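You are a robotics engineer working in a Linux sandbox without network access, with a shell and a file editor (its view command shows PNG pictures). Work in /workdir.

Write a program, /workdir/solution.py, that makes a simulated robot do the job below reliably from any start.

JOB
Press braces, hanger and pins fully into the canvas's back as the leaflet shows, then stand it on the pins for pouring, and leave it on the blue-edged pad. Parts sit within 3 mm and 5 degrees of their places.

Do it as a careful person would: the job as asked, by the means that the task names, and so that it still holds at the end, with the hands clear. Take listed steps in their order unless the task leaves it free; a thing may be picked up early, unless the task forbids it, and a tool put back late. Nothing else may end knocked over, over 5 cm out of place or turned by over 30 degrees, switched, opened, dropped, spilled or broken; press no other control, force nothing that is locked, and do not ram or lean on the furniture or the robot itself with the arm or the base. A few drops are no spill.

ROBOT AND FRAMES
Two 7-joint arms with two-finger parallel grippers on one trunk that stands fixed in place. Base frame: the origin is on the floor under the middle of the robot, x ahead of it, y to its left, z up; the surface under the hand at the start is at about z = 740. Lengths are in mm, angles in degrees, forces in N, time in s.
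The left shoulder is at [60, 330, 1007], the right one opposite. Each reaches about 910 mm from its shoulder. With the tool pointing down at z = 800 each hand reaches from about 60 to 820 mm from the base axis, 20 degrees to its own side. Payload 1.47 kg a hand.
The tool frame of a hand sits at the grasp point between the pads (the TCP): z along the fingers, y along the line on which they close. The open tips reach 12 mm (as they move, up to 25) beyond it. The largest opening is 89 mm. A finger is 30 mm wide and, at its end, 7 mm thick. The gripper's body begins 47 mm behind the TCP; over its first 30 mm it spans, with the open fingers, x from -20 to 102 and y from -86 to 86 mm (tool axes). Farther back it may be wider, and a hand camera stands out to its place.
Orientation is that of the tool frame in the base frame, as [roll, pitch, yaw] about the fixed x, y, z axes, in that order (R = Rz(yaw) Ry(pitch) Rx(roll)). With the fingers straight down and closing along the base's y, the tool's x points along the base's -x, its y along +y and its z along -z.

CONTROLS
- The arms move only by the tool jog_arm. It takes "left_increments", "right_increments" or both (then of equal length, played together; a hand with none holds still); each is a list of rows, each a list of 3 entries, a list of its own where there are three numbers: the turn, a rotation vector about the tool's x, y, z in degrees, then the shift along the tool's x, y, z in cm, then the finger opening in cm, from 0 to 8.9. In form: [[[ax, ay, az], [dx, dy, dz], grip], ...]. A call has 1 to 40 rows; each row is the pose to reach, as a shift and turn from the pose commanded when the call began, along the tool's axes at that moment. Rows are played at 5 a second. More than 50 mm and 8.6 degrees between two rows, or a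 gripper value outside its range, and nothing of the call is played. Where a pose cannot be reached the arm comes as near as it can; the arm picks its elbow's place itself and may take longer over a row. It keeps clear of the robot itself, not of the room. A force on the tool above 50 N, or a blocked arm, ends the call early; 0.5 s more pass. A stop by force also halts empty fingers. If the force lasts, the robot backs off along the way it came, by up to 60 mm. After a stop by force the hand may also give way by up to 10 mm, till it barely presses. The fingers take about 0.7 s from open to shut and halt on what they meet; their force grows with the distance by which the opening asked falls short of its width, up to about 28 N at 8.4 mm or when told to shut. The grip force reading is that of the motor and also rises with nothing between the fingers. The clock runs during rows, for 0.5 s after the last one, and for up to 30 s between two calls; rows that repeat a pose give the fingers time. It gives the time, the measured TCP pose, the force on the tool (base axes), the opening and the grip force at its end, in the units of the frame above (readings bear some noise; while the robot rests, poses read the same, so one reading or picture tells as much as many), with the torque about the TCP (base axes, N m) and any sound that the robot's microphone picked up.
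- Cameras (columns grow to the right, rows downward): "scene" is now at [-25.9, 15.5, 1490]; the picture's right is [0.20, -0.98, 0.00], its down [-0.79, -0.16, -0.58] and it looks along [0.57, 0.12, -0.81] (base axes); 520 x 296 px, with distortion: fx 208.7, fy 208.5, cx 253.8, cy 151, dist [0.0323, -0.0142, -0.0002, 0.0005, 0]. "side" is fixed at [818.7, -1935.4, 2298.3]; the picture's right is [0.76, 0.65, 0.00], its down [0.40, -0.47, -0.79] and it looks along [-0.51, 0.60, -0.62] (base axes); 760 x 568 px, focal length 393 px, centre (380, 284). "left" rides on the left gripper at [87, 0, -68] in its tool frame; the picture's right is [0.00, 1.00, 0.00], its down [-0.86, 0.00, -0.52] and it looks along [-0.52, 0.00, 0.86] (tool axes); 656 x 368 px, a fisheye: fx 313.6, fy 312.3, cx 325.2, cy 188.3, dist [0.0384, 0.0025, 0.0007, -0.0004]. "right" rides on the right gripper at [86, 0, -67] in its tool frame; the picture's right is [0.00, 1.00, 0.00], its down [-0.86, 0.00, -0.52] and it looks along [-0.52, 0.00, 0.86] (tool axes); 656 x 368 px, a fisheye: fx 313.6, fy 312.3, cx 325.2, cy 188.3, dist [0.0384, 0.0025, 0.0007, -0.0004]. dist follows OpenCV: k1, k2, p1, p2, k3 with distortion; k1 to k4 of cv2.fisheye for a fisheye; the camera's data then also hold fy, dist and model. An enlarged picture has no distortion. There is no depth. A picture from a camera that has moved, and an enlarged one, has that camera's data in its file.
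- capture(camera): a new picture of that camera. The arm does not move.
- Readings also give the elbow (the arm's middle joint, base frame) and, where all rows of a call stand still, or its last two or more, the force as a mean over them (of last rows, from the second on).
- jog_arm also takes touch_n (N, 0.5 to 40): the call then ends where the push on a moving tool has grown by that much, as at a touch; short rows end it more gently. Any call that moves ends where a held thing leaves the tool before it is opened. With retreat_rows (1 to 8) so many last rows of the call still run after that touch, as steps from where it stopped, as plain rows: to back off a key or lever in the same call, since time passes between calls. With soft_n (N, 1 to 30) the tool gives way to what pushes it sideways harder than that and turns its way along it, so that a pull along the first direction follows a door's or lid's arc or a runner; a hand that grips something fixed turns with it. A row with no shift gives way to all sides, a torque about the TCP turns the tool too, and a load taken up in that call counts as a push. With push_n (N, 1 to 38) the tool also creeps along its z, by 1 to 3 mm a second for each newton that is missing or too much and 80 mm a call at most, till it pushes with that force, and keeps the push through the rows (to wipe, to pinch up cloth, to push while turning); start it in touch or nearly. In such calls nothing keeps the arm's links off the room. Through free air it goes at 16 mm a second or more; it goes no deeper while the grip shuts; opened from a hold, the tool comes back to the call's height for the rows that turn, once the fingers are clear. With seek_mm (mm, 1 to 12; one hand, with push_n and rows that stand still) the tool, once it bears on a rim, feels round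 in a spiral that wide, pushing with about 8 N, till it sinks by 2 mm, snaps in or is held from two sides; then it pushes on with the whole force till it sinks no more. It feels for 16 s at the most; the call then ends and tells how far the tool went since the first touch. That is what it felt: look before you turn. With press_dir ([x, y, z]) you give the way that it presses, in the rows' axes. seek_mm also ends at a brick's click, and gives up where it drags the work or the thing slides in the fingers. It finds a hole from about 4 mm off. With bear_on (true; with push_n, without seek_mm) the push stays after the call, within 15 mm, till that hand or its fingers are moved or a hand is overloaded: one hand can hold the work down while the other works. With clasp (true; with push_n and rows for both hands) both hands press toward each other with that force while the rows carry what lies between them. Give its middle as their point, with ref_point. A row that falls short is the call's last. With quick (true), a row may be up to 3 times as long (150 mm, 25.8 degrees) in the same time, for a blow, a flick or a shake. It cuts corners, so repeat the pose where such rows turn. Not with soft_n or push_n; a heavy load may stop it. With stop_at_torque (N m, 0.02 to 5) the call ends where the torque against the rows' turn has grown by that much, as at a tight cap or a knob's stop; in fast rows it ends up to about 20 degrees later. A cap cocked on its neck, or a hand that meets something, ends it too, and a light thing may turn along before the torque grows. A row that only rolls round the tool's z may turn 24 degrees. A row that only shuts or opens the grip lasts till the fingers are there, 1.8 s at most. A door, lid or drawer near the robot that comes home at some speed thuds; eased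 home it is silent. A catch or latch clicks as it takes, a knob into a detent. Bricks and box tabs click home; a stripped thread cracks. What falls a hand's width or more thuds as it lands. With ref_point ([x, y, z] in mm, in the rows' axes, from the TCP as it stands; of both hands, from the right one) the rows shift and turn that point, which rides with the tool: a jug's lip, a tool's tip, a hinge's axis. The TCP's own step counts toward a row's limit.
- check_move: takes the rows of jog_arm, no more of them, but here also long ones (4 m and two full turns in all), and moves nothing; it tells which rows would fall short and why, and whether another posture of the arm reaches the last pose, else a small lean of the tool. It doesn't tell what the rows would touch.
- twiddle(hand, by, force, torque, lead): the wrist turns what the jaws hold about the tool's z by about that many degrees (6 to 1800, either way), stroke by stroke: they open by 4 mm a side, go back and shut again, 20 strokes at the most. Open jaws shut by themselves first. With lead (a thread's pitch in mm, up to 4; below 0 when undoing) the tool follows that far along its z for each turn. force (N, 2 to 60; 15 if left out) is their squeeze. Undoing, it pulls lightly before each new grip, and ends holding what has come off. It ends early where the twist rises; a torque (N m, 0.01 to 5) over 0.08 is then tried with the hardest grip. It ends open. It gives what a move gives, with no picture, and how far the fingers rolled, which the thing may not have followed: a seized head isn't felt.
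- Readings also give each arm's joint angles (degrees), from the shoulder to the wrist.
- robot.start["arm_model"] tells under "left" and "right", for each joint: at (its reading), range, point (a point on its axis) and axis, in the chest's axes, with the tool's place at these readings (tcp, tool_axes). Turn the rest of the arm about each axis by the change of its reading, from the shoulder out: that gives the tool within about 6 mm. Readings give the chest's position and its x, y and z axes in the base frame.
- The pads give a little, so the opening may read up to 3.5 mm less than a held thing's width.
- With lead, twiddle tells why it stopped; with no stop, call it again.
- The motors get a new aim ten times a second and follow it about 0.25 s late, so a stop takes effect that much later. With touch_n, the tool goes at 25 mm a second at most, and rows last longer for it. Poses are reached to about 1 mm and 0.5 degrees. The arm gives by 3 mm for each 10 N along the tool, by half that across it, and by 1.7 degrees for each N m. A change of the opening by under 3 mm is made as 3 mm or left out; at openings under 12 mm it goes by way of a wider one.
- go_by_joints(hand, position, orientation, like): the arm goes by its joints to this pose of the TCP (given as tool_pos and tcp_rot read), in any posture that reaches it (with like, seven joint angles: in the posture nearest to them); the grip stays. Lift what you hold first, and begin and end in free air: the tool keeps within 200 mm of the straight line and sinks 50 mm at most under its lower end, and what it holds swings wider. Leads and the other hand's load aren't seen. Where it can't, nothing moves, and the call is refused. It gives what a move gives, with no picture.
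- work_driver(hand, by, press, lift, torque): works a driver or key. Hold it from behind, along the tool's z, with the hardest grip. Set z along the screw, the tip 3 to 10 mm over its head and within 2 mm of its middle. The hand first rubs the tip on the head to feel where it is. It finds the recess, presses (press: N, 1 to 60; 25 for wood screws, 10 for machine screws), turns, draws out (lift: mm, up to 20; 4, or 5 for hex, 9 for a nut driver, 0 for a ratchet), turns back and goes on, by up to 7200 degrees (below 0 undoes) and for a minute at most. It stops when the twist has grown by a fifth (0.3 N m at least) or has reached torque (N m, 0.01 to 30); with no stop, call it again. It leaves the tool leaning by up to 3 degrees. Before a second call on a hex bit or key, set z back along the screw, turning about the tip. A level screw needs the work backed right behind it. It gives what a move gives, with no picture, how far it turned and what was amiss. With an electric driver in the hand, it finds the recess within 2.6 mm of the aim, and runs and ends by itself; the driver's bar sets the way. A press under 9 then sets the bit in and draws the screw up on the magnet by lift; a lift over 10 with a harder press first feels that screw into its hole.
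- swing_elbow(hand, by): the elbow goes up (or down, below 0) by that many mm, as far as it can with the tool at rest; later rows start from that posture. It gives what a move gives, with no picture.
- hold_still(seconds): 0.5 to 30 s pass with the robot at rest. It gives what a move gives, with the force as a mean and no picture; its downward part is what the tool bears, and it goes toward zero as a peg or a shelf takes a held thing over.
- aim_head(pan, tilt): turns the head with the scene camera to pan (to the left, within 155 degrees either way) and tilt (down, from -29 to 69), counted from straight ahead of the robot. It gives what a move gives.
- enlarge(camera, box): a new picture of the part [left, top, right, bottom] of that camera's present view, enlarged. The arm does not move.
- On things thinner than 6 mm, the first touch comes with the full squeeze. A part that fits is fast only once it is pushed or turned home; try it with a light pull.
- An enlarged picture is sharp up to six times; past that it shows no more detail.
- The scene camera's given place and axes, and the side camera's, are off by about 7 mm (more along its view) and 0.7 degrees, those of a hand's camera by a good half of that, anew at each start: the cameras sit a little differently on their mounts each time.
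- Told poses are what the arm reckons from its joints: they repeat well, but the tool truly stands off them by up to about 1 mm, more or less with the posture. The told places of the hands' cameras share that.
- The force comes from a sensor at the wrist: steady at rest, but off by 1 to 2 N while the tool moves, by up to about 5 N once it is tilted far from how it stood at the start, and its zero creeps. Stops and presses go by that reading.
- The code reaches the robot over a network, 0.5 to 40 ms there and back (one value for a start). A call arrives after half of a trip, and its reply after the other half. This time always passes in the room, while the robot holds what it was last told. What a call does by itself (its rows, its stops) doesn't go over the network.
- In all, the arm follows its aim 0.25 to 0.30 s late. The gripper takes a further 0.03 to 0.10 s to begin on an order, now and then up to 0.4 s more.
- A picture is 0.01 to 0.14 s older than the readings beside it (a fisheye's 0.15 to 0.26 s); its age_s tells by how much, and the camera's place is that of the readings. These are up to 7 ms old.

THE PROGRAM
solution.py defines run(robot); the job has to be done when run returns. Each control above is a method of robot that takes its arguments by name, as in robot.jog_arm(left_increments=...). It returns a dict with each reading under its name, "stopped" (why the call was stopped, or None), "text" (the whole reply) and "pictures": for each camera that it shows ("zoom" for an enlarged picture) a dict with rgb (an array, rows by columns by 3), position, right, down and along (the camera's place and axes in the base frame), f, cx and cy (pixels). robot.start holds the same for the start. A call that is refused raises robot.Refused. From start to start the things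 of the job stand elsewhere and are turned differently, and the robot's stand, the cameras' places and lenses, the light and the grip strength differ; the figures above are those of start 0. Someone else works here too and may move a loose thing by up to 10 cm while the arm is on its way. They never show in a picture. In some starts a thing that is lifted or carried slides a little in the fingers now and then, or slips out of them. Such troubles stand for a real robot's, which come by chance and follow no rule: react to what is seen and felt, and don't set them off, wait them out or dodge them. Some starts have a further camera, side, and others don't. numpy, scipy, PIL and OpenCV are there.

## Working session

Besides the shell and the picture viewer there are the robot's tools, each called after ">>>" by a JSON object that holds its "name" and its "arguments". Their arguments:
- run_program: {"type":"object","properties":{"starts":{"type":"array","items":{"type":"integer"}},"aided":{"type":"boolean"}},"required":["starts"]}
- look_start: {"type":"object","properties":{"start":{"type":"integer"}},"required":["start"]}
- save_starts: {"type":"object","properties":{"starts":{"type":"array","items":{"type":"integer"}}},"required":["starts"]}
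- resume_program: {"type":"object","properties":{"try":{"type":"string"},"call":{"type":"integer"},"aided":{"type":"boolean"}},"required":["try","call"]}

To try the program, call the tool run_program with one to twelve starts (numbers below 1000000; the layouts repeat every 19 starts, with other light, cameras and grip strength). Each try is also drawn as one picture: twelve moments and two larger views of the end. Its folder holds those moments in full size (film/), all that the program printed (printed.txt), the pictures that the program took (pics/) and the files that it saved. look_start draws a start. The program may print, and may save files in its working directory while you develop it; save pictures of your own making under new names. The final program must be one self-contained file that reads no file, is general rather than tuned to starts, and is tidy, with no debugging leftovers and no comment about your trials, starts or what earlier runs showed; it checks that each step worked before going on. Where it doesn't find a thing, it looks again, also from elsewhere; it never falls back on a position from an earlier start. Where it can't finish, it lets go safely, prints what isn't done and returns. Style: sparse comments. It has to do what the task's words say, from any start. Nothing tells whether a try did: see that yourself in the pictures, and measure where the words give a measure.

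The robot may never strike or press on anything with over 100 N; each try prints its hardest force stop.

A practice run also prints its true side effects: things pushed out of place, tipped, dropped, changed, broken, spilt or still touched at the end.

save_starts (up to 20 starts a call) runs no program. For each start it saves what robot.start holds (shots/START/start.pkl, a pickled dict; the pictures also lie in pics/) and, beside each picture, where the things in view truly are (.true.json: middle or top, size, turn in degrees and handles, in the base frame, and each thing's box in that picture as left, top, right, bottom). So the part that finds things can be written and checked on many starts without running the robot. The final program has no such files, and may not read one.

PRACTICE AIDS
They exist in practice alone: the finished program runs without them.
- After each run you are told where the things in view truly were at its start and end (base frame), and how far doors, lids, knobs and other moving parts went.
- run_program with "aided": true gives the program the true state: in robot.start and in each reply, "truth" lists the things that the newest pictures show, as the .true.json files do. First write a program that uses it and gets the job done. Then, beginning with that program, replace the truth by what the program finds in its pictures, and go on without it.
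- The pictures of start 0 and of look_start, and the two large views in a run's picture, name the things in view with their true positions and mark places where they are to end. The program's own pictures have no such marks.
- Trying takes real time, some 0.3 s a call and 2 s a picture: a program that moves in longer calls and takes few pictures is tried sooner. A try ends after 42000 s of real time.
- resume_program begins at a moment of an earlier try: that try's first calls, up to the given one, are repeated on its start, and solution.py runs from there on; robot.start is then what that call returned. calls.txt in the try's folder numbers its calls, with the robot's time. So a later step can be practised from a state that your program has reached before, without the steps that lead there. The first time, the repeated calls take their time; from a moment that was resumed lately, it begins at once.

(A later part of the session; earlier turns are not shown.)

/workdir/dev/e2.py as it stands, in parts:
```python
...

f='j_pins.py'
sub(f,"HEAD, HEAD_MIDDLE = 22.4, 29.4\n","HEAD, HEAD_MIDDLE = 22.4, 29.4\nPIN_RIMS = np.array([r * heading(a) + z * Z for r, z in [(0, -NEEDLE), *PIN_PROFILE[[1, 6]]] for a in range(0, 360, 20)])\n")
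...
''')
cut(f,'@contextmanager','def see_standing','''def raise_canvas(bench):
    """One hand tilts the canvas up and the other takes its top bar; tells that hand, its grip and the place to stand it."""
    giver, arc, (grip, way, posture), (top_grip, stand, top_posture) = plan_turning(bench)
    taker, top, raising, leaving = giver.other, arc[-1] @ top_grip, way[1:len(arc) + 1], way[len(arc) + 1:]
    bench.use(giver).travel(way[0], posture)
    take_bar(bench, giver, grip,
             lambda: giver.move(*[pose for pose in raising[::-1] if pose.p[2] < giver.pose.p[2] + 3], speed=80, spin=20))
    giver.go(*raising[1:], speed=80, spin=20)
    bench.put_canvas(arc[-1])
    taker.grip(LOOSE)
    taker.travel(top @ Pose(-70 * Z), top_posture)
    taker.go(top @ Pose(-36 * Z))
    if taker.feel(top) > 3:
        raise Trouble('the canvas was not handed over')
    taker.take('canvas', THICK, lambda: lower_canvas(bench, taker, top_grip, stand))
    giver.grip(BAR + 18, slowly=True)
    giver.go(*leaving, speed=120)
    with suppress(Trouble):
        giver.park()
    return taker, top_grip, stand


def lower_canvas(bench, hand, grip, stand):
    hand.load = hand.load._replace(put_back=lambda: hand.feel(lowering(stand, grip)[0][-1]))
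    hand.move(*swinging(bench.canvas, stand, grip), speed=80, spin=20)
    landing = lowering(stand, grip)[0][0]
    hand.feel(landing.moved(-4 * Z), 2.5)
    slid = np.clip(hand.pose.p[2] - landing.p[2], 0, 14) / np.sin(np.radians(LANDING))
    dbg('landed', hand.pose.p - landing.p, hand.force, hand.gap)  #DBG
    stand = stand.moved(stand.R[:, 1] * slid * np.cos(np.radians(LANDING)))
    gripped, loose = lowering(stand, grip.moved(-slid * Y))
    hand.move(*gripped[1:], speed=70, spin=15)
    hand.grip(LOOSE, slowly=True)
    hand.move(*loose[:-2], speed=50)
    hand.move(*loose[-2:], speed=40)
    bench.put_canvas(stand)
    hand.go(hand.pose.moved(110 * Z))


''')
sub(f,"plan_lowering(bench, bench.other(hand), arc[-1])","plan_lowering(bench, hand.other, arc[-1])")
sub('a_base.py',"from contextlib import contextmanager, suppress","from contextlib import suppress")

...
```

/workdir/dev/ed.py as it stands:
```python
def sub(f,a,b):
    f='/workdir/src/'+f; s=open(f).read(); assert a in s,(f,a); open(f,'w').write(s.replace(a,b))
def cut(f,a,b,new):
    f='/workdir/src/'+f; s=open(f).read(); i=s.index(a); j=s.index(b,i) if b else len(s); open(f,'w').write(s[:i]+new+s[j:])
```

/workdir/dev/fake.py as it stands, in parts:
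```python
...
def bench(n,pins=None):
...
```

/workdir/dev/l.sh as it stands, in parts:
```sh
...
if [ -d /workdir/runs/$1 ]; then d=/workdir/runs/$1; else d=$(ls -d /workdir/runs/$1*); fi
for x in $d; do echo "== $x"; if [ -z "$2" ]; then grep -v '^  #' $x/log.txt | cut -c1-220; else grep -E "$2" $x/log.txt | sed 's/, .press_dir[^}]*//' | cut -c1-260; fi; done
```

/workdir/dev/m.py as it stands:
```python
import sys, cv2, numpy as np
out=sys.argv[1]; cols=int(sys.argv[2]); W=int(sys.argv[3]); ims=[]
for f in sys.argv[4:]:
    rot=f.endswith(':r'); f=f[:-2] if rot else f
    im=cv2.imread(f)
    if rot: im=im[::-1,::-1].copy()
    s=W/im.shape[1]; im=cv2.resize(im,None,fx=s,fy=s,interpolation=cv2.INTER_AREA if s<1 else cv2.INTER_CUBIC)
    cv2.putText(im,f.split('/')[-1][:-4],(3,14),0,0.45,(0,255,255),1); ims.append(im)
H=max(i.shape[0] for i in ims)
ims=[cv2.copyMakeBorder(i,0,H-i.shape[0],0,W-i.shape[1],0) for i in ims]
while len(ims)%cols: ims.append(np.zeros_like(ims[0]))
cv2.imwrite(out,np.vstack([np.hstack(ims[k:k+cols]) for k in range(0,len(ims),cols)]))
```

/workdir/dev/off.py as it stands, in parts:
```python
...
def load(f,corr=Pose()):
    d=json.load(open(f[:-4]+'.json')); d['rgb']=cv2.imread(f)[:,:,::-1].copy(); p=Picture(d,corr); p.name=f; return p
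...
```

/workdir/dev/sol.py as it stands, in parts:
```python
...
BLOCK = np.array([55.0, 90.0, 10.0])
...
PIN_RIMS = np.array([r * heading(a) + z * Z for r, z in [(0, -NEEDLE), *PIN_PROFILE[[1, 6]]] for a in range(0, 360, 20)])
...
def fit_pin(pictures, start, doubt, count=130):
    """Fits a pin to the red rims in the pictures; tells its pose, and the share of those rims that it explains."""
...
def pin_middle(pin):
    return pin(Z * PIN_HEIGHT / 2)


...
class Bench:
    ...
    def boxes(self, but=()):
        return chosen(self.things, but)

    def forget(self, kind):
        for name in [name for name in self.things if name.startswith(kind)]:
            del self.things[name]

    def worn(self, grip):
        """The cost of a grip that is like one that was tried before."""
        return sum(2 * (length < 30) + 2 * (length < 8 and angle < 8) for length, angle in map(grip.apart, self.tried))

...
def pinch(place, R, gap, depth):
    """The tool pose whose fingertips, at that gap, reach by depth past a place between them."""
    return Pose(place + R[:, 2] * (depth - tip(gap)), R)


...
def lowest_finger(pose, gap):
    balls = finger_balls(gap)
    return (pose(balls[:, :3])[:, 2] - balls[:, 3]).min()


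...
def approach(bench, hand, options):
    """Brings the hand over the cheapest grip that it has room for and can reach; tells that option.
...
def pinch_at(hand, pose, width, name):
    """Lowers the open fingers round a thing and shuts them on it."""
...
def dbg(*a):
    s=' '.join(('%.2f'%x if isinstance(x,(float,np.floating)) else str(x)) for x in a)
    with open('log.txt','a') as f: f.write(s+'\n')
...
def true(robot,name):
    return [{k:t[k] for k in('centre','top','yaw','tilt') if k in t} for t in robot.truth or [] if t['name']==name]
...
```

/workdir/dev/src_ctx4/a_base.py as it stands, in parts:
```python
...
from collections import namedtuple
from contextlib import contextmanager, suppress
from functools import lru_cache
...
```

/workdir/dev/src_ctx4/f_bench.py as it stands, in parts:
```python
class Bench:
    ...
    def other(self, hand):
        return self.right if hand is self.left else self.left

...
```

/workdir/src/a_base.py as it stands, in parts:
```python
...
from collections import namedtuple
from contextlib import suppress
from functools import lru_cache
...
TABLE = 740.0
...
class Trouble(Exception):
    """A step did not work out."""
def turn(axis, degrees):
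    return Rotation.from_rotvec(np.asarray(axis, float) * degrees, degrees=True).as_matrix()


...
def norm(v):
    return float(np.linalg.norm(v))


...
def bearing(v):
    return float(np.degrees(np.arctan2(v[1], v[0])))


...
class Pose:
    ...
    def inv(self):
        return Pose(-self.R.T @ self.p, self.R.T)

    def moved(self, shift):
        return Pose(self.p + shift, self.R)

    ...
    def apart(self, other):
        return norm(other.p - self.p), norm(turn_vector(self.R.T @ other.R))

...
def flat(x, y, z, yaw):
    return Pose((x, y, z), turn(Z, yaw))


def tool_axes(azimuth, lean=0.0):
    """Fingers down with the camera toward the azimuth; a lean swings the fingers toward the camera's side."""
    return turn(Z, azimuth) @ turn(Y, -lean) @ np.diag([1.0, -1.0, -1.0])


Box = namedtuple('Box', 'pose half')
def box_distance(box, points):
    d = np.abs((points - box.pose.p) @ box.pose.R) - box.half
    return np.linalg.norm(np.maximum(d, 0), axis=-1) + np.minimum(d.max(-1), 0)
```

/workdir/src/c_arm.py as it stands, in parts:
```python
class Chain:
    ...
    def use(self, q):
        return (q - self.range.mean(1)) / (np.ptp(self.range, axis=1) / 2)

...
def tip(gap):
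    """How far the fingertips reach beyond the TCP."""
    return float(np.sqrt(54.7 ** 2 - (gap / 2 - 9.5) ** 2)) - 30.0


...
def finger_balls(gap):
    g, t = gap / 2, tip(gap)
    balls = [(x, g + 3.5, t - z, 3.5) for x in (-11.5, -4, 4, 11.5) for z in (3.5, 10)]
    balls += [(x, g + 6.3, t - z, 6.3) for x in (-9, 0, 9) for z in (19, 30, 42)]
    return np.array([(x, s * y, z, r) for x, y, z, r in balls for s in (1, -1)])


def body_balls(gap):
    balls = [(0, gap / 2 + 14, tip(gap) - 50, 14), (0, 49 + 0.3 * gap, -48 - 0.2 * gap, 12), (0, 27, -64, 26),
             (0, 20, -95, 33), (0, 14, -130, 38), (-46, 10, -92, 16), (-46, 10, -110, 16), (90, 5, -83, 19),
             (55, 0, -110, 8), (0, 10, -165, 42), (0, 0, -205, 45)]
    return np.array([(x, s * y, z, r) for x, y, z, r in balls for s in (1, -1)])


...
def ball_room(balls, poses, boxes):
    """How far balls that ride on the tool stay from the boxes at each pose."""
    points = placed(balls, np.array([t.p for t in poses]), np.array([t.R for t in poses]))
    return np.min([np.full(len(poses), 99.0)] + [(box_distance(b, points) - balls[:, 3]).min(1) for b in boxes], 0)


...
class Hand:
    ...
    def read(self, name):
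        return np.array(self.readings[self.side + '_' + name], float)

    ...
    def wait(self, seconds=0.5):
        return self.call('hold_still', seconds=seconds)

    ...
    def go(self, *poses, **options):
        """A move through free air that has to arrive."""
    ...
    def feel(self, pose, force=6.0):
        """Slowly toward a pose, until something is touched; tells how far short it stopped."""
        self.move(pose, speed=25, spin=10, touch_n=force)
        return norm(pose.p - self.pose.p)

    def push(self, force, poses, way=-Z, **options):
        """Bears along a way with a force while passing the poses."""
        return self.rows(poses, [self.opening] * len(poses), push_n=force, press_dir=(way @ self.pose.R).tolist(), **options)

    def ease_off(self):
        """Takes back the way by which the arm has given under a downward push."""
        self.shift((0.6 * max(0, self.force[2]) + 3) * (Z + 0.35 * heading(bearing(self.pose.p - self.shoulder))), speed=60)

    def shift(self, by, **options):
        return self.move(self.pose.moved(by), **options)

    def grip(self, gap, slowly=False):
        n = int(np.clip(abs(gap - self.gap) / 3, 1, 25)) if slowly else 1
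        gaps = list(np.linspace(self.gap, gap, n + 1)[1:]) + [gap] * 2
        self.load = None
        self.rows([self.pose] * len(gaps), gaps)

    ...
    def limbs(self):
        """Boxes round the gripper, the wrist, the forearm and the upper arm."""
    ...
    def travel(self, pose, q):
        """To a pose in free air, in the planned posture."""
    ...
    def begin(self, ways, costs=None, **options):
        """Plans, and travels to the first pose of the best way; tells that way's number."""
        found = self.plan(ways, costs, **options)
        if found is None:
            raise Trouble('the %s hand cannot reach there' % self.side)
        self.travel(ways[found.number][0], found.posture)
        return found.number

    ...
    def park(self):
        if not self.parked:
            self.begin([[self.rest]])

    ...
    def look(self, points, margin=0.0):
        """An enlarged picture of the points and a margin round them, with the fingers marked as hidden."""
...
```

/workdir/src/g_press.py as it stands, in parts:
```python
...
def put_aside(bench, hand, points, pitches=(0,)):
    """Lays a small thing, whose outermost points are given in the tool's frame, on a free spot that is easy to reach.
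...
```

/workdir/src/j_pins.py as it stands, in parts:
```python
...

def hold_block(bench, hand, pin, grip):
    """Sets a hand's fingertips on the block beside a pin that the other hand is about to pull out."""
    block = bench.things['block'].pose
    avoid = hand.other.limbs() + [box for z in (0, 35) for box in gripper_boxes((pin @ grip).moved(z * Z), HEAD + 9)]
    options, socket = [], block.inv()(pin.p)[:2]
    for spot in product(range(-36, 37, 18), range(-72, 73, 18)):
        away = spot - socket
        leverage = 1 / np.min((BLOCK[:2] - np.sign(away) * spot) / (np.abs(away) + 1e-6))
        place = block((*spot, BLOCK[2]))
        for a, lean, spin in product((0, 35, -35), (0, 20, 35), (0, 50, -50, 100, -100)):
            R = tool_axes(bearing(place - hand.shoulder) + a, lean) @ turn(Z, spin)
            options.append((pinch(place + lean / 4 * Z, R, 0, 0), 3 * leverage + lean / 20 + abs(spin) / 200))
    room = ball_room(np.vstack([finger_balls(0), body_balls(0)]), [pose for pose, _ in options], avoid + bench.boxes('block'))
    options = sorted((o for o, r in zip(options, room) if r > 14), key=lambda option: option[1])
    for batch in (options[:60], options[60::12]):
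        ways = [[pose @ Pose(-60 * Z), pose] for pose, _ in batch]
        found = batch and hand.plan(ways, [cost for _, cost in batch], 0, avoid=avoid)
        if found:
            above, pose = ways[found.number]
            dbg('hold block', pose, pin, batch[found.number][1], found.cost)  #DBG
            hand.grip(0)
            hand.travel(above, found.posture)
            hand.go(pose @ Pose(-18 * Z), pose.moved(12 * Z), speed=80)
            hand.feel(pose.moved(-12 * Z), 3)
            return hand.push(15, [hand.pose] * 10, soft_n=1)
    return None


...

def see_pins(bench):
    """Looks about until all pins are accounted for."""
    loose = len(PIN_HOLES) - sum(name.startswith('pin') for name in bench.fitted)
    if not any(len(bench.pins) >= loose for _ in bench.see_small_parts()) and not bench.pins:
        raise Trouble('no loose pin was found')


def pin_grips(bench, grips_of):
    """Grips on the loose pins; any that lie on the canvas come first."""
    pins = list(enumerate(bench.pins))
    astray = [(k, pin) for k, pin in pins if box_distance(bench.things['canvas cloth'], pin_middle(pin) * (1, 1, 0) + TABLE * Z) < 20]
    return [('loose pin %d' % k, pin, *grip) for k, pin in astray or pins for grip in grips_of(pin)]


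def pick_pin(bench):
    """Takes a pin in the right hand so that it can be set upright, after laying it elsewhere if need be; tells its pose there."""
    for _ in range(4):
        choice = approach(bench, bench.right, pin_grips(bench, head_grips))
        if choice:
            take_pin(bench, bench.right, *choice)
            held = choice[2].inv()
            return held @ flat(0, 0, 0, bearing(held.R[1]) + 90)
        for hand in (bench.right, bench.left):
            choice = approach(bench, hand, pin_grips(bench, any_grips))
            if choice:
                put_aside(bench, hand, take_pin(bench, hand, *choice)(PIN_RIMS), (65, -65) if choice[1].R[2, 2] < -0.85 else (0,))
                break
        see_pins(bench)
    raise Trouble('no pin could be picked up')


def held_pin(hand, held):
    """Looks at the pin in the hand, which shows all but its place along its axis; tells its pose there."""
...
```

```bash
cd /workdir; ls runs/037_start11/film; python3 dev/m.py dev/a.png 2 700 runs/037_start11/film/0[0-3]* 2>&1 | tail -1; grep -n -B2 -A12 "take pin" runs/033_start11/log.txt | cut -c1-200 | sed -n 1,60p
```

```text
00_0s.png
01_34s.png
02_59s.png
03_92s.png
04_138s.png
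05_196s.png
06_248s.png
07_342s.png
08_471s.png
09_615s.png
10_682s.png
11_771s.png
514-  #451 616s jog r [507.9, -181.7, 822.2] [-179.5, -65.1, 59.7] F [0.8, -0.1, -2.4] g 30.80 q [-22, 41, 8, 135, -77, -59, 3]   
515-  #453 pic {'camera': 'right', 'box': [263, 211, 403, 351]}
516:take pin [ 516.7  -165.61  776.59] [ 516.93 -167.15  777.42] (1.755626250767417, 0.779365849649706) 0.99 width 22.40 <[ 507.5 -181.7  792.2] [-179.4  -64.9   59.5]> 750.35
517-  #454 618s jog r [507.4, -183.0, 812.6] [179.7, -65.4, 59.9] F [0.2, -0.1, -2.1] g 30.80 q [-22, 43, 8, 135, -76, -60, 0]   
518-  #455 618s jog r [507.7, -183.7, 812.8] [179.7, -65.3, 60.3] F [0.5, 0.0, -2.2] g 30.80 q [-22, 43, 8, 135, -76, -60, 1]   
519-  #456 620s jog r [507.5, -183.3, 792.9] [178.7, -65.6, 61.3] F [0.2, 0.2, -2.2] g 30.80 q [-22, 47, 8, 134, -75, -60, -3] {'touch_n': 4}  
520-  #457 623s jog r [507.7, -183.3, 792.7] [178.4, -65.6, 61.9] F [1.0, 0.1, -2.4] g 22.30 q [-22, 47, 8, 133, -76, -60, -3]   
521-  #458 624s jog r [507.3, -183.3, 842.1] [178.6, -65.4, 61.6] F [0.2, -0.2, -5.5] g 22.30 q [-22, 38, 8, 136, -79, -59, 5]   
522-  #460 pic {'camera': 'right', 'box': [263, 189, 406, 331]}
523-held pin <[-20.6   0.   30.1] [180. -65.   0.]> <[-18.2  -0.3  35.3] [179.7 -51.3  -0.1]> 1.00 22.80
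524-  #461 628s jog r [545.9, -150.5, 838.7] [-179.2, -51.1, 43.8] F [0.5, -1.1, -3.7] g 22.80 q [-12, 26, 12, 142, -53, -38, 10]   
525-  #463 pic {'camera': 'right', 'box': [201, 12, 458, 268]}
526-  #464 pic {'camera': 'right', 'box': [264, 184, 405, 325]}
527-held pin <[-18.2  -0.3  35.3] [179.7 -51.3  -0.1]> <[-12.8  -2.6  41.3] [-176.6  -32.5   -0.4]> 0.97 22.30
528-check canvas <[495.   81.3 758. ] [-0.  -0.  90.1]> 0.75 [0.88 0.52]
--
577-  #511 687s jog r [420.2, -280.3, 800.3] [-179.8, 21.8, 15.3] F [0.4, -0.6, -0.7] g 30.80 q [9, 12, 0, 130, -3, 59, -4]   
578-  #513 pic {'camera': 'right', 'box': [257, 123, 411, 277]}
579:take pin [ 406.45 -283.66  751.46] [ 408.14 -283.07  751.47] (1.825612482268799, 0.9098339448534608) 0.92 width 22.40 <[ 420.4 -279.9  770.9] [180.   21.8  15.2]> 741.26
580-  #514 689s jog r [420.7, -279.1, 789.7] [-179.9, 21.0, 15.3] F [0.2, -0.8, -0.6] g 30.80 q [9, 13, 0, 131, -3, 57, -4]   
581-  #515 690s jog r [420.9, -280.3, 790.0] [179.5, 20.5, 15.0] F [0.3, -0.8, -0.8] g 30.80 q [9, 13, 0, 132, -3, 56, -4]   
582-  #516 691s jog r [420.7, -279.2, 769.3] [-179.9, 21.0, 15.2] F [0.1, -0.7, -0.7] g 30.80 q [9, 16, 0, 131, -3, 54, -4] {'touch_n': 4}  
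583-  #517 695s jog r [420.8, -279.2, 769.5] [-179.9, 21.0, 15.2] F [0.3, -0.9, -0.5] g 22.30 q [9, 16, 0, 131, -3, 54, -4]   
584-  #518 696s jog r [421.3, -279.2, 820.7] [-179.9, 20.9, 15.2] F [0.4, -0.8, -0.5] g 22.30 q [8, 9, 1, 130, -2, 62, -4]   
585-  #520 pic {'camera': 'right', 'box': [263, 188, 406, 331]}
586-held pin <[-20.6   0.   30.1] [180. -65.  -0.]> <[-20.9   0.2  29.7] [178.8 -65.2  -0.3]> 1.00 22.30
587-  #521 699s jog r [420.2, -279.6, 869.3] [-179.9, 21.0, 15.3] F [0.3, -0.9, -1.1] g 22.30 q [8, 4, 1, 128, -2, 70, -5]   
588-  #522 700s go_ r [420.1, -279.3, 940.0] [-179.9, 21.0, 15.3] F [0.5, -0.8, -0.7] g 22.30 q [8, -2, 1, 121, -2, 81, -5]   
589-  #523 702s go_ r [510.8, -192.5, 889.6] [-147.5, -4.7, 61.7] F [0.7, -0.2, -1.6] g 22.30 q [-13, 25, 23, 100, 13, 80, -58]   
590-  #524 704s go_ r [636.1, -180.9, 940.2] [-176.7, -65.0, 102.0] F [1.2, 0.4, -3.0] g 22.30 q [-35, 52, 46, 79, 28, 80, -111]   
591-  #525 705s jog r [637.1, -181.4, 833.0] [-176.7, -65.1, 101.6] F [1.1, 0.2, -2.7] g 22.30 q [-33, 62, 42, 79, 26, 74, -118]   
--
655-  #582 777s jog r [502.8, -152.6, 838.0] [-167.5, -61.2, -31.2] F [0.2, -1.6, -1.7] g 31.60 q [58, 35, -6, 138, 74, -56, 0]   
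656-  #584 pic {'camera': 'right', 'box': [268, 204, 409, 345]}
657:take pin [ 521.01 -157.03  792.55] [ 520.42 -157.21  795.22] (2.729376260567049, 0.09922844695060935) 0.94 width 22.40 <[ 503.8 -152.7  809. ] [-166.6  -61.3  -32. ]> 768.34
658-  #585 779s jog r [503.1, -152.6, 831.4] [-166.4, -61.7, -32.5] F [0.2, -1.7, -1.2] g 31.60 q [58, 37, -6, 138, 73, -57, 2]   
659-  #586 780s jog r [502.9, -153.2, 832.0] [-166.5, -61.3, -32.0] F [0.1, -2.0, -1.1] g 31.60 q [58, 36, -6, 138, 73, -57, 2]   
660-  #587 782s jog r [503.7, -152.4, 811.6] [-166.5, -61.3, -32.1] F [0.1, -1.7, -1.4] g 31.60 q [58, 40, -6, 137, 71, -58, 6] {'touch_n': 4}  
661-  #588 785s jog r [503.7, -152.1, 811.6] [-166.6, -61.4, -32.0] F [0.1, -2.2, -1.2] g 22.80 q [58, 40, -6, 137, 71, -58, 6]   
662-  #589 786s jog r [503.6, -152.7, 861.4] [-166.8, -61.3, -31.9] F [-0.1, -2.6, -3.6] g 22.80 q [58, 31, -6, 138, 76, -56, -4]   
663-  #591 pic {'camera': 'right', 'box': [265, 188, 407, 330]}
664-held pin <[-20.6   0.   30.1] [180. -65.   0.]> <[-11.7  -0.7  42.1] [179.8 -33.2   0. ]> 0.97 22.80
665-  #592 789s jog r [502.9, -153.0, 870.8] [-166.8, -61.3, -31.8] F [0.0, -2.4, -3.3] g 22.80 q [58, 29, -6, 139, 77, -56, -6]   
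666-  #593 792s go_ r [323.0, 157.9, 870.7] [-179.9, -33.3, 60.1] F [0.6, 1.4, -4.4] g 22.80 q [78, 12, -14, 136, 17, -1, -11]   
667-  #594 792s jog r [322.3, 156.3, 842.3] [-179.8, -33.0, 59.7] F [-0.5, -0.3, -2.9] g 22.80 q [71, 16, -6, 137, 20, -5, -14]   
668-  #596 pic {'camera': 'right', 'box': [191, 0, 469, 228]}
669-  #597 pic {'camera': 'right', 'box': [263, 174, 404, 315]}
--
799-  #719 944s jog r [488.9, 234.4, 842.9] [-160.5, -55.8, 42.6] F [0.6, 0.1, -2.1] g 31.60 q [33, 46, 14, 108, -28, -29, 16]   
800-  #721 pic {'camera': 'right', 'box': [273, 203, 413, 342]}
801:take pin [493.82 250.37 795.03] [491.86 247.92 798.95] (6.421921998920895, 6.108874929298885) 0.92 width 22.40 <[488.3 234.6 812.6] [-160.7  -55.8   43.1]> 773.31
802-  #722 946s jog r [488.6, 232.8, 837.7] [-159.1, -50.0, 42.7] F [0.7, 0.2, -2.1] g 31.60 q [25, 47, 23, 106, -36, -19, 20]   
803-  #723 947s jog r [487.9, 233.5, 837.9] [-158.6, -49.6, 41.9] F [0.5, 0.3, -2.0] g 31.60 q [25, 47, 23, 106, -35, -19, 21]   
804-  #724 948s jog r [487.5, 233.4, 818.0] [-159.0, -50.1, 42.7] F [0.3, 0.3, -2.0] g 31.60 q [27, 49, 21, 105, -35, -22, 19] {'touch_n': 4}  
805-  #725 952s jog r [487.9, 233.8, 818.0] [-159.1, -50.2, 42.6] F [1.5, 1.2, -1.7] g 22.30 q [27, 49, 20, 105, -34, -22, 19]   
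806-  #726 954s jog r [488.1, 233.7, 867.0] [-159.1, -50.3, 42.7] F [1.1, 0.6, -4.1] g 22.30 q [22, 44, 26, 106, -36, -16, 21]   
807-  #728 pic {'camera': 'right', 'box': [265, 186, 407, 328]}
808-held pin <[-20.6   0.   30.1] [180. -65.   0.]> <[-16.2  -0.   37. ] [179.4 -47.    0. ]> 0.91 22.30
809-  #729 957s go_ r [287.3, 217.3, 869.1] [-179.3, -46.9, 74.1] F [0.4, 0.9, -4.2] g 22.30 q [54, 21, 7, 134, -23, -23, 10]   
810-  #730 958s jog r [287.6, 219.0, 838.8] [-178.9, -47.2, 74.3] F [0.2, 0.1, -4.2] g 22.30 q [56, 26, 5, 134, -21, -27, 8]   
```

View /workdir/runs/037_start11/film.png

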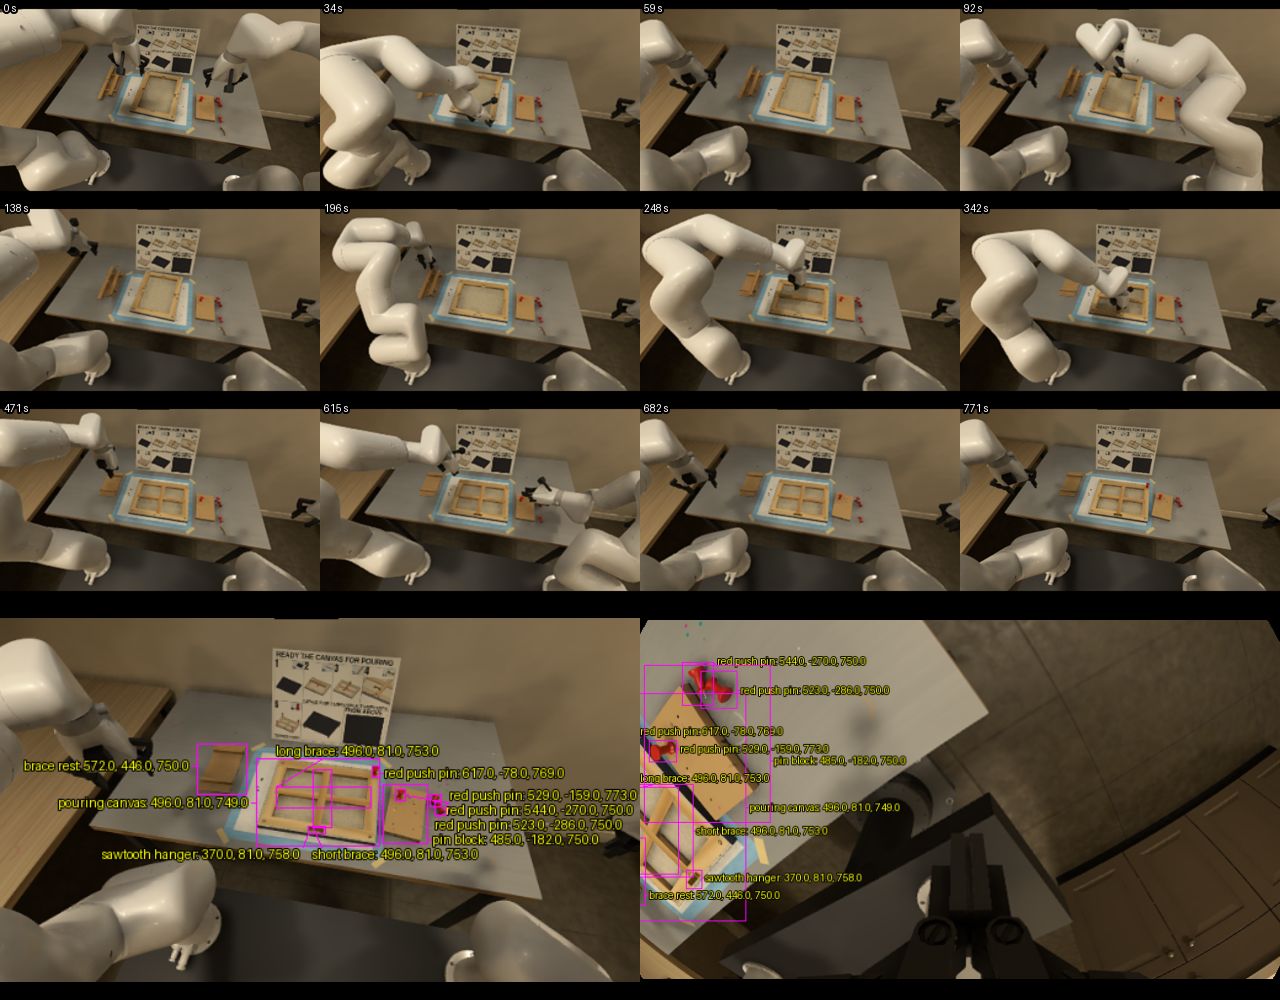

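```bash
cd /workdir; sed -n 20,75p runs/037_start11/log.txt | sed 's/, .press_dir[^}]*//' | cut -c1-200; grep -n -E "^4(6|7|8)[0-9]" runs/037_start11/calls.txt | cut -c1-120 | head -40; ls runs/037_start11/pics/*zoom.png | head -8
```

```text
  #446 606s go_ r [618.2, -263.9, 969.3] [151.9, -39.6, 46.5] F [-0.2, -1.2, -0.9] g 88.80 q [-6, 1, 6, 138, -39, -8, 4]   
  #447 608s go_ r [507.4, -182.2, 870.4] [-178.1, -64.6, 58.1] F [0.4, 0.0, -2.4] g 88.80 q [-22, 32, 8, 136, -81, -58, 13]   
  #448 608s jog r [507.4, -180.7, 861.7] [-177.2, -64.3, 57.9] F [0.3, -0.1, -2.2] g 88.80 q [-22, 34, 8, 136, -82, -58, 13]   
  #449 610s jog r [507.5, -180.8, 861.6] [-177.2, -64.2, 57.9] F [0.4, -0.1, -2.2] g 30.80 q [-22, 34, 8, 136, -82, -58, 13]   
hold block <[ 434.8 -146.8  788.3] [-151.8  -21.6 -107.3]> <[ 516.2 -165.6  760.6] [-0.1  1.1 -0. ]> 6.05 6.78
  #450 612s jog l [300.3, 499.6, 1006.4] [-179.9, 0.3, 34.9] F [-0.8, -0.4, -0.3] g 0.00 q [-27, -36, -6, 142, -4, 74, 4]   
crowded route 1.32
  #451 614s go_ l [512.5, 238.3, 947.9] [-175.9, -17.1, -36.3] F [-1.2, -0.4, -0.6] g 0.00 q [14, -11, -4, 138, 5, 36, -29]   
  #452 616s go_ l [414.2, -120.4, 869.8] [-151.8, -21.6, -107.3] F [-1.6, -0.9, -0.1] g 0.00 q [57, 14, -3, 134, 12, -3, -60]   
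  #453 617s jog l [412.6, -119.8, 837.5] [-151.8, -21.6, -107.3] F [-2.0, -0.7, -0.1] g 0.00 q [53, 19, 1, 134, 12, -8, -60]   
  #454 619s jog l [435.0, -147.0, 800.4] [-151.8, -21.6, -107.3] F [-2.1, -1.1, -0.1] g 0.00 q [52, 29, 2, 126, 11, -10, -60]   
  #455 621s jog l [434.4, -145.6, 787.8] [-151.8, -21.6, -107.3] F [-2.3, -0.7, 0.7] g 0.00 q [51, 31, 3, 126, 10, -12, -60] {'touch_n': 3} stopped in row 5 (left hand): the force on the tool changed 
  #456 624s jog l [434.0, -145.7, 787.4] [-150.4, -21.5, -107.7] F [-2.0, -1.3, 13.4] g 0.00 q [53, 31, 2, 126, 11, -14, -60] {'push_n': 15}  
  #457 624s jog r [507.5, -181.9, 861.8] [-177.3, -64.2, 57.5] F [0.6, 0.2, -2.3] g 30.80 q [-22, 33, 8, 136, -81, -58, 12]   
  #459 pic {'camera': 'right', 'box': [277, 241, 390, 354]}
  #460 626s jog r [507.1, -181.5, 821.8] [-178.1, -64.6, 58.3] F [0.5, 0.0, -2.7] g 30.80 q [-22, 41, 8, 135, -78, -58, 4]   
  #462 pic {'camera': 'right', 'box': [265, 209, 405, 350]}
take pin [ 516.47 -165.62  776.48] [ 516.69 -167.59  779.84] (3.9060469704446517, 1.292992963138609) 0.87 width 22.40 <[ 507.5 -181.7  792.2] [-177.9  -64.4   58.1]> 752.77
  #463 628s jog r [508.0, -183.8, 816.1] [179.4, -65.4, 60.7] F [0.8, 0.1, -2.4] g 30.80 q [-22, 43, 8, 135, -77, -59, 1]   
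  #464 629s jog r [507.5, -184.3, 814.9] [-179.7, -65.0, 59.9] F [0.5, 0.0, -2.3] g 30.80 q [-22, 43, 8, 135, -77, -59, 2]   
  #465 630s jog r [507.6, -183.1, 795.1] [179.4, -65.4, 60.6] F [0.4, 0.0, -2.7] g 30.80 q [-22, 47, 8, 134, -76, -60, -2] {'touch_n': 4}  
  #466 634s jog r [507.8, -184.1, 795.2] [179.6, -65.0, 60.2] F [1.4, -2.2, -2.3] g 22.30 q [-22, 46, 8, 134, -75, -59, -2]   
  #467 635s jog r [507.9, -183.9, 795.4] [179.7, -64.8, 60.2] F [2.4, -1.5, -6.6] g 22.30 q [-22, 46, 8, 134, -75, -59, -2]   
pull <[ 507.8 -183.9  795.5] [179.7 -64.8  60.2]> [ 2.3 -1.6 -6.6] [-2.3 -0.8 13.6] 22.30
  #470 638s jog r [507.5, -183.6, 796.0] [179.4, -64.6, 60.4] F [2.3, -1.7, -8.4] g 22.30 q [-22, 46, 8, 134, -75, -59, -2]   
pull <[ 507.6 -183.7  797.4] [179.4 -64.9  60.5]> [ -0.2  -1.4 -11.5] [-3.8  1.3 16.2] 22.30
  #473 640s jog r [507.4, -183.4, 799.3] [179.2, -64.8, 60.7] F [0.2, -1.5, -12.6] g 22.30 q [-22, 46, 8, 134, -76, -59, -1]   
pull <[ 507.5 -183.4  799.6] [179.4 -64.8  60.5]> [ -0.3  -1.4 -12.3] [-4.6  1.7 17.5] 22.30
  #475 642s jog r [507.2, -183.8, 801.3] [179.2, -64.8, 60.7] F [0.0, -1.5, -13.3] g 22.30 q [-22, 45, 8, 134, -76, -59, -1]   
pull <[ 507.3 -183.7  801.6] [179.4 -64.8  60.5]> [ -0.3  -1.4 -12.9] [-5.5  2.5 18.7] 22.30
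  #477 644s jog r [506.9, -183.5, 802.6] [179.3, -64.8, 60.6] F [0.0, -1.6, -14.1] g 22.30 q [-22, 45, 8, 134, -76, -59, -1]   
pull <[ 507.  -183.5  803.3] [179.4 -64.8  60.5]> [  0.4  -1.6 -13.3] [-5.8  2.4 19.6] 22.30
  #479 646s jog r [506.9, -183.3, 805.1] [179.2, -64.8, 60.7] F [-0.1, -1.4, -14.1] g 22.30 q [-22, 44, 8, 135, -76, -59, 0]   
pull <[ 507.  -183.3  805. ] [179.4 -64.8  60.5]> [ -0.1  -1.4 -13.8] [-6.3  3.3 20.4] 22.30
  #481 648s jog r [506.5, -183.4, 806.8] [179.3, -64.8, 60.6] F [0.0, -1.6, -14.6] g 22.30 q [-22, 44, 8, 135, -76, -59, 0]   
pull <[ 506.6 -183.4  807. ] [179.4 -64.8  60.5]> [  0.   -1.5 -14.2] [-6.8  3.7 21.2] 22.30
  #483 649s jog r [506.5, -183.3, 808.4] [179.3, -64.7, 60.6] F [0.1, -1.8, -14.7] g 22.30 q [-22, 44, 8, 135, -76, -59, 0]   
pull <[ 506.6 -183.3  808.7] [179.4 -64.8  60.5]> [  0.2  -1.5 -14.5] [-6.9  3.3 21.6] 22.30
  #485 651s jog r [506.5, -183.2, 810.5] [179.3, -64.7, 60.6] F [-0.1, -1.7, -15.0] g 22.30 q [-22, 43, 8, 135, -76, -59, 0]   
pull <[ 506.5 -183.2  810.7] [179.4 -64.7  60.5]> [ -0.2  -1.7 -15. ] [-7.2  3.9 22.6] 22.30
  #487 653s jog r [506.6, -183.4, 812.7] [179.2, -64.7, 60.7] F [-0.9, -1.6, -16.1] g 22.30 q [-22, 43, 8, 135, -76, -59, 1]   
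pull <[ 506.7 -183.3  812.9] [179.4 -64.7  60.5]> [ -0.4  -1.8 -15.5] [-7.4  3.9 23.5] 22.30
  #489 656s jog r [507.3, -183.5, 834.8] [179.1, -64.7, 60.7] F [1.0, -0.5, -16.3] g 22.30 q [-22, 39, 8, 136, -78, -58, 4]   
TROUBLE fitting the first pin the pin is stuck in its block call 490
  #491 659s jog l [412.8, -118.8, 816.4] [-151.6, -21.0, -107.3] F [-1.9, -0.7, -0.3] g 0.00 q [53, 22, 1, 134, 11, -11, -59]   
  #493 661s jog l [412.5, -119.8, 870.0] [-151.7, -21.0, -107.3] F [-1.6, -1.2, -0.8] g 0.00 q [60, 14, -6, 134, 11, -3, -58]   
  #494 662s jog r [507.5, -183.5, 840.5] [179.4, -65.2, 60.4] F [4.3, 2.6, -4.3] g 22.80 q [-22, 38, 9, 136, -78, -59, 5]   
  #495 662s jog r [507.4, -183.1, 840.4] [179.5, -65.5, 60.3] F [1.4, 0.6, -4.8] g 22.80 q [-22, 38, 9, 136, -78, -59, 5] {'touch_n': 4} stopped in row 1 (right hand): the force on the tool changed by
  #496 664s jog r [507.4, -183.4, 840.8] [179.6, -65.2, 60.2] F [0.4, 0.1, -2.6] g 36.00 q [-22, 38, 9, 136, -78, -59, 5]   
  #497 666s jog r [484.2, -223.5, 861.7] [179.5, -65.2, 60.2] F [0.6, 0.1, -2.6] g 36.00 q [-27, 33, 5, 139, -86, -62, 8]   
  #498 666s jog r [484.4, -223.2, 869.9] [179.6, -65.2, 60.2] F [0.4, 0.1, -2.7] g 36.00 q [-27, 31, 5, 139, -87, -62, 10]   
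  #499 668s go_ r [575.7, -447.7, 889.9] [153.9, -34.0, 36.7] F [-0.6, -1.3, -0.6] g 36.00 q [-30, 9, 4, 140, -60, -16, 8]   
  #500 670s go_ r [452.3, -593.1, 967.3] [156.9, -19.5, -7.3] F [-0.2, -1.3, -0.3] g 36.00 q [-30, -14, -1, 141, -30, 29, 4]   
  #501 671s go_ r [300.2, -500.1, 1007.2] [179.6, -0.3, -35.1] F [-0.1, -1.0, -0.4] g 36.00 q [-35, -37, 0, 143, 0, 74, 0]   
  #502 672s jog r [300.1, -500.4, 1006.6] [-179.7, 0.3, -35.2] F [-0.1, -0.6, -0.5] g 36.00 q [-35, -36, -1, 142, 0, 74, 0]   
  #503 674s go_ l [458.9, 106.6, 1054.1] [-179.8, -29.2, -29.6] F [-2.2, -1.0, -0.3] g 0.00 q [24, -25, 5, 138, 4, 38, -3]   
460:460 626.1 s jog_arm
461:461 627.1 s hold_still
462:462 627.2 s enlarge
463:463 628.0 s jog_arm
464:464 628.8 s jog_arm
465:465 630.2 s jog_arm
466:466 633.9 s jog_arm
467:467 634.7 s jog_arm
468:468 635.7 s hold_still
469:469 636.7 s hold_still
470:470 637.5 s jog_arm
471:471 638.5 s hold_still
472:472 639.6 s hold_still
473:473 640.3 s jog_arm
474:474 641.4 s hold_still
475:475 642.1 s jog_arm
476:476 643.1 s hold_still
477:477 643.9 s jog_arm
478:478 644.9 s hold_still
479:479 645.7 s jog_arm
480:480 646.7 s hold_still
481:481 647.5 s jog_arm
482:482 648.5 s hold_still
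483:483 649.3 s jog_arm
484:484 650.3 s hold_still
485:485 651.1 s jog_arm
486:486 652.1 s hold_still
487:487 652.9 s jog_arm
488:488 653.9 s hold_still
489:489 656.4 s jog_arm
runs/037_start11/pics/486_zoom.png
runs/037_start11/pics/490_zoom.png
runs/037_start11/pics/494_zoom.png
runs/037_start11/pics/509_zoom.png
runs/037_start11/pics/512_zoom.png
runs/037_start11/pics/558_zoom.png
runs/037_start11/pics/568_zoom.png
runs/037_start11/pics/572_zoom.png
```

```bash
cd /workdir; python3 dev/m.py dev/a.png 3 500 runs/037_start11/pics/509_zoom.png runs/037_start11/pics/512_zoom.png runs/037_start11/film/09_615s.png; python3 - <<'E'
import json,glob
for n in range(19):
    for f in sorted(glob.glob('/workdir/shots/%d/pics/*.true.json'%n))[:4]:
        T=json.load(open(f))['things']
        p=[t for t in T if 'pin' in t['name']]
        if any(t['name']=='red push pin' and t.get('centre',t.get('top'))[2]>765 for t in p):
            print(n,[(t['name'][:5],t.get('centre',t.get('top')),t.get('yaw'),t.get('tilt')) for t in p]); break
E
```

```text
11 [('red p', [402.0, -287.0, 750.0], -93.0, 86), ('red p', [517.0, -167.0, 770.0], 50.0, 0), ('red p', [544.0, -270.0, 750.0], -118.0, 86), ('red p', [523.0, -286.0, 750.0], -56.0, 86), ('pin b', [480.0, -195.0, 750.0], -90.0, 0)]
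13 [('red p', [441.0, -162.0, 750.0], -126.0, 86), ('red p', [623.0, -98.0, 750.0], -73.0, 86), ('red p', [437.0, -195.0, 750.0], -162.0, 86), ('red p', [605.0, -224.0, 770.0], 170.0, 0), ('pin b', [590.0, -169.0, 750.0], -85.0, 0)]
14 [('red p', [652.0, -170.0, 750.0], -13.0, 86), ('red p', [337.0, -216.0, 750.0], -136.0, 86), ('red p', [579.0, -168.0, 770.0], 122.0, 4), ('red p', [567.0, -296.0, 757.0], -81.0, 105), ('pin b', [518.0, -211.0, 750.0], -104.0, 0)]
16 [('red p', [557.0, -363.0, 750.0], 109.0, 86), ('red p', [438.0, -310.0, 770.0], -1.0, 4), ('red p', [401.0, -302.0, 750.0], 73.0, 86), ('red p', [651.0, -244.0, 750.0], 150.0, 86), ('pin b', [530.0, -295.0, 750.0], -90.0, 0)]
```

View /workdir/dev/a.png

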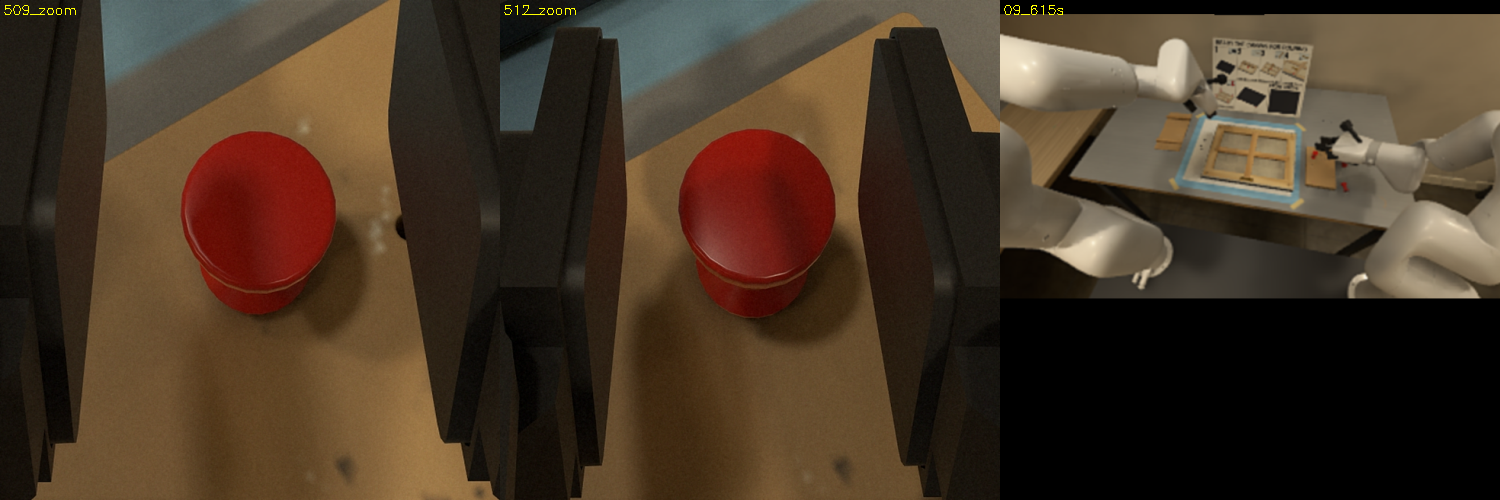

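```bash
cd /workdir; cat dev/ed.py
cat > /tmp/e.py <<'E'
from ed import *
sub('a_base.py','from contextlib import suppress','from contextlib import contextmanager, suppress')
cut('j_pins.py','def hold_block(','def see_pins(','''@contextmanager
def block_held(bench, hand, pin):
    """Bears down on the block beside a pin that sticks in it, where that best keeps the block from tipping."""
    block = bench.things['block'].pose
    poses, costs, socket = [], [], block.inv()(pin.p)[:2]
    for spot in product(range(-40, 41, 10), range(-75, 76, 10)):
        leverage = np.max(np.abs(spot - socket) / (BLOCK[:2] - np.sign(spot - socket) * spot))
        place = block((*spot, BLOCK[2]))
        for a, lean, spin in product((0, 35, -35), (0, 15, 30), (0, 50, -50, 100, -100)):
            poses.append(pinch(place + lean / 4 * Z, tool_axes(bearing(place - hand.shoulder) + a, lean) @ turn(Z, spin), 0, 0))
            costs.append(6 * leverage + lean / 30)
    balls = np.vstack([finger_balls(0), body_balls(0)])
    room = ball_room(balls, poses, [Box(Pose(pin.p + 120 * Z), np.array([1, 1, 120]))])
    costs += np.maximum(0, 45 - room) / 8 + 99 * (ball_room(balls, poses, bench.boxes(but='block')) < 5)
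    best = np.argsort(costs)[:1200:6]
    ways = [[poses[k] @ Pose(-60 * Z), poses[k]] for k in best]
    hand.other.park()
    hand.grip(0)
    pose = ways[hand.begin(ways, [costs[k] + bench.worn(poses[k]) / 2 for k in best])][1]
    dbg('hold block', pose, block.inv()(pose(tip(0) * Z)), socket)  #DBG
    bench.tried.append(pose)
    hand.go(pose @ Pose(-18 * Z), pose.moved(12 * Z), speed=80)
    hand.feel(pose.moved(-12 * Z), 3)
    for force in (15, 30):
        hand.push(force, [hand.pose] * 10, soft_n=1)
    bench.things.update({'holder %d' % k: box for k, box in enumerate(hand.limbs())})
    try:
        yield
    finally:
        bench.forget('holder')
        hand.ease_off()
    hand.go(hand.pose @ Pose(-70 * Z))
    hand.park()


def planted(bench, pin):
    return 'block' in bench.things and box_distance(bench.things['block'], pin(-8 * Z)) < -3


def take_pin(bench, hand, name, pin, grip, width):
    """Grips a pin, starting from well above the grip, and lifts it; tells its pose in the hand."""
    pictures = []
    hand.grip(width + 9)
    for height in (70, 30):
        hand.go((pin @ grip).moved(height * Z))
        pictures.append(hand.look(pin_middle(pin), 36))
    seen, share = fit_pin(pictures, pin, (4, 4, 4, 6, 6, 0.01))
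    dbg('take pin', pin_middle(pin), pin_middle(seen), pin.apart(seen), share, 'width', width, pin @ grip, seen(PIN_RIMS)[:, 2].min())  #DBG
    if share < 0.3 or norm(pin_middle(seen) - pin_middle(pin)) > 12:
        raise Trouble('the pin is not where it was')
    hovering, sight = seen(PIN_RIMS)[:, 2].min() - TABLE, pin_middle(seen) - pictures[0].camera.p
    if hovering < 3:
        seen = seen.moved(-sight * hovering / sight[2])
    pose = seen @ grip
    unloaded = hand.force[2]
    pinch_at(hand, pose.moved(Z * max(0, TABLE + 1 - lowest_finger(pose, width))), width, 'pin')
    del bench.things[name]
    held, above = hand.pose.inv() @ seen, hand.pose.moved(50 * Z)
    if planted(bench, pin):
        for k in range(12):  #DBG
            hand.shift(2 * Z, speed=10); hand.wait(); dbg('pull', hand.pose, hand.force, hand.other.force, hand.gap)  #DBG
        hand.shift(22 * Z, speed=8)
        hand.wait()
        if hand.force[2] < unloaded - 2:
            raise Trouble('the pin is stuck in its block')
    hand.go(above, speed=60)
    return held


''')
sub('j_pins.py','''    for _ in range(4):
        choice = approach(bench, bench.right, pin_grips(bench, head_grips))
        if choice:
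            take_pin(bench, bench.right, *choice)
            held = choice[2].inv()
            return held @ flat(0, 0, 0, bearing(held.R[1]) + 90)
        for hand in (bench.right, bench.left):
            choice = approach(bench, hand, pin_grips(bench, any_grips))
''','''    for _ in range(4):
        stuck = [pin for pin in bench.pins if planted(bench, pin)]
        with block_held(bench, bench.left, stuck[0]) if stuck else nullcontext(bench.left.park()):
            choice = approach(bench, bench.right, pin_grips(bench, head_grips))
            if choice:
                take_pin(bench, bench.right, *choice)
                held = choice[2].inv()
                break
        for hand in (bench.right, bench.left):
            choice = approach(bench, bench.use(hand), pin_grips(bench, any_grips))
''')
E
sed -n '/^def pick_pin/,/^def held_pin/p' src/j_pins.py | head -5
```

```text
def sub(f,a,b):
    f='/workdir/src/'+f; s=open(f).read(); assert a in s,(f,a); open(f,'w').write(s.replace(a,b))
def cut(f,a,b,new):
    f='/workdir/src/'+f; s=open(f).read(); i=s.index(a); j=s.index(b,i) if b else len(s); open(f,'w').write(s[:i]+new+s[j:])
def pick_pin(bench):
    """Takes a pin in the right hand so that it can be set upright, after laying it elsewhere if need be; tells its pose there."""
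    for _ in range(4):
        choice = approach(bench, bench.right, pin_grips(bench, head_grips))
        if choice:
```

```bash
cd /workdir; python3 - <<'E'
s=open('/tmp/e.py').read()
i=s.index("sub('j_pins.py','''    for _ in range(4):")
s=s[:i]+'''cut('j_pins.py','def pick_pin(','def held_pin(',"""def pick_pin(bench):
    \\"\\"\\"Takes a pin in the right hand so that it can be set upright, after laying it elsewhere if need be; tells its pose there.\\"\\"\\"
    for _ in range(4):
        stuck = [pin for pin in bench.pins if planted(bench, pin)]
        bench.use(bench.right)
        with block_held(bench, bench.left, stuck[0]) if stuck else nullcontext():
            choice = approach(bench, bench.right, pin_grips(bench, head_grips, stuck[:1]))
            if choice:
                take_pin(bench, bench.right, *choice)
                held = choice[2].inv()
                return held @ flat(0, 0, 0, bearing(held.R[1]) + 90)
        for hand in (bench.right, bench.left):
            choice = approach(bench, bench.use(hand), pin_grips(bench, any_grips, []))
            if choice:
                put_aside(bench, hand, take_pin(bench, hand, *choice)(PIN_RIMS), (65, -65) if choice[1].R[2, 2] < -0.85 else (0,))
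                break
        see_pins(bench)
    raise Trouble('no pin could be picked up')


""")
cut('j_pins.py','def pin_grips(','def pick_pin(',"""def pin_grips(bench, grips_of, first):
    \\"\\"\\"Grips on the loose pins; those named first, or else any that lie on the canvas, go before the others.\\"\\"\\"
    astray = [pin for pin in bench.pins if box_distance(bench.things['canvas cloth'], pin_middle(pin) * (1, 1, 0) + TABLE * Z) < 20]
    return [('loose pin %d' % bench.pins.index(pin), pin, *grip) for pin in first or astray or bench.pins for grip in grips_of(pin)]


""")
sub('a_base.py','contextmanager, suppress','contextmanager, nullcontext, suppress')
sub('g_press.py','bench.use(hand).travel(ways[found.number][0], found.posture)','hand.travel(ways[found.number][0], found.posture)')
sub('i_hanger.py','approach(bench, bench.right, end_grips','approach(bench, bench.use(bench.right), end_grips')
sub('i_hanger.py','approach(bench, hand, end_grips','approach(bench, bench.use(hand), end_grips')
'''
open('/tmp/e.py','w').write(s)
E
cd dev; ./py /tmp/e.py; cd ..; echo 'STEPS=STEPS[:11]' > /tmp/x.py; dev/x.sh /tmp/st.py /tmp/x.py
```

```text
(no output)
```

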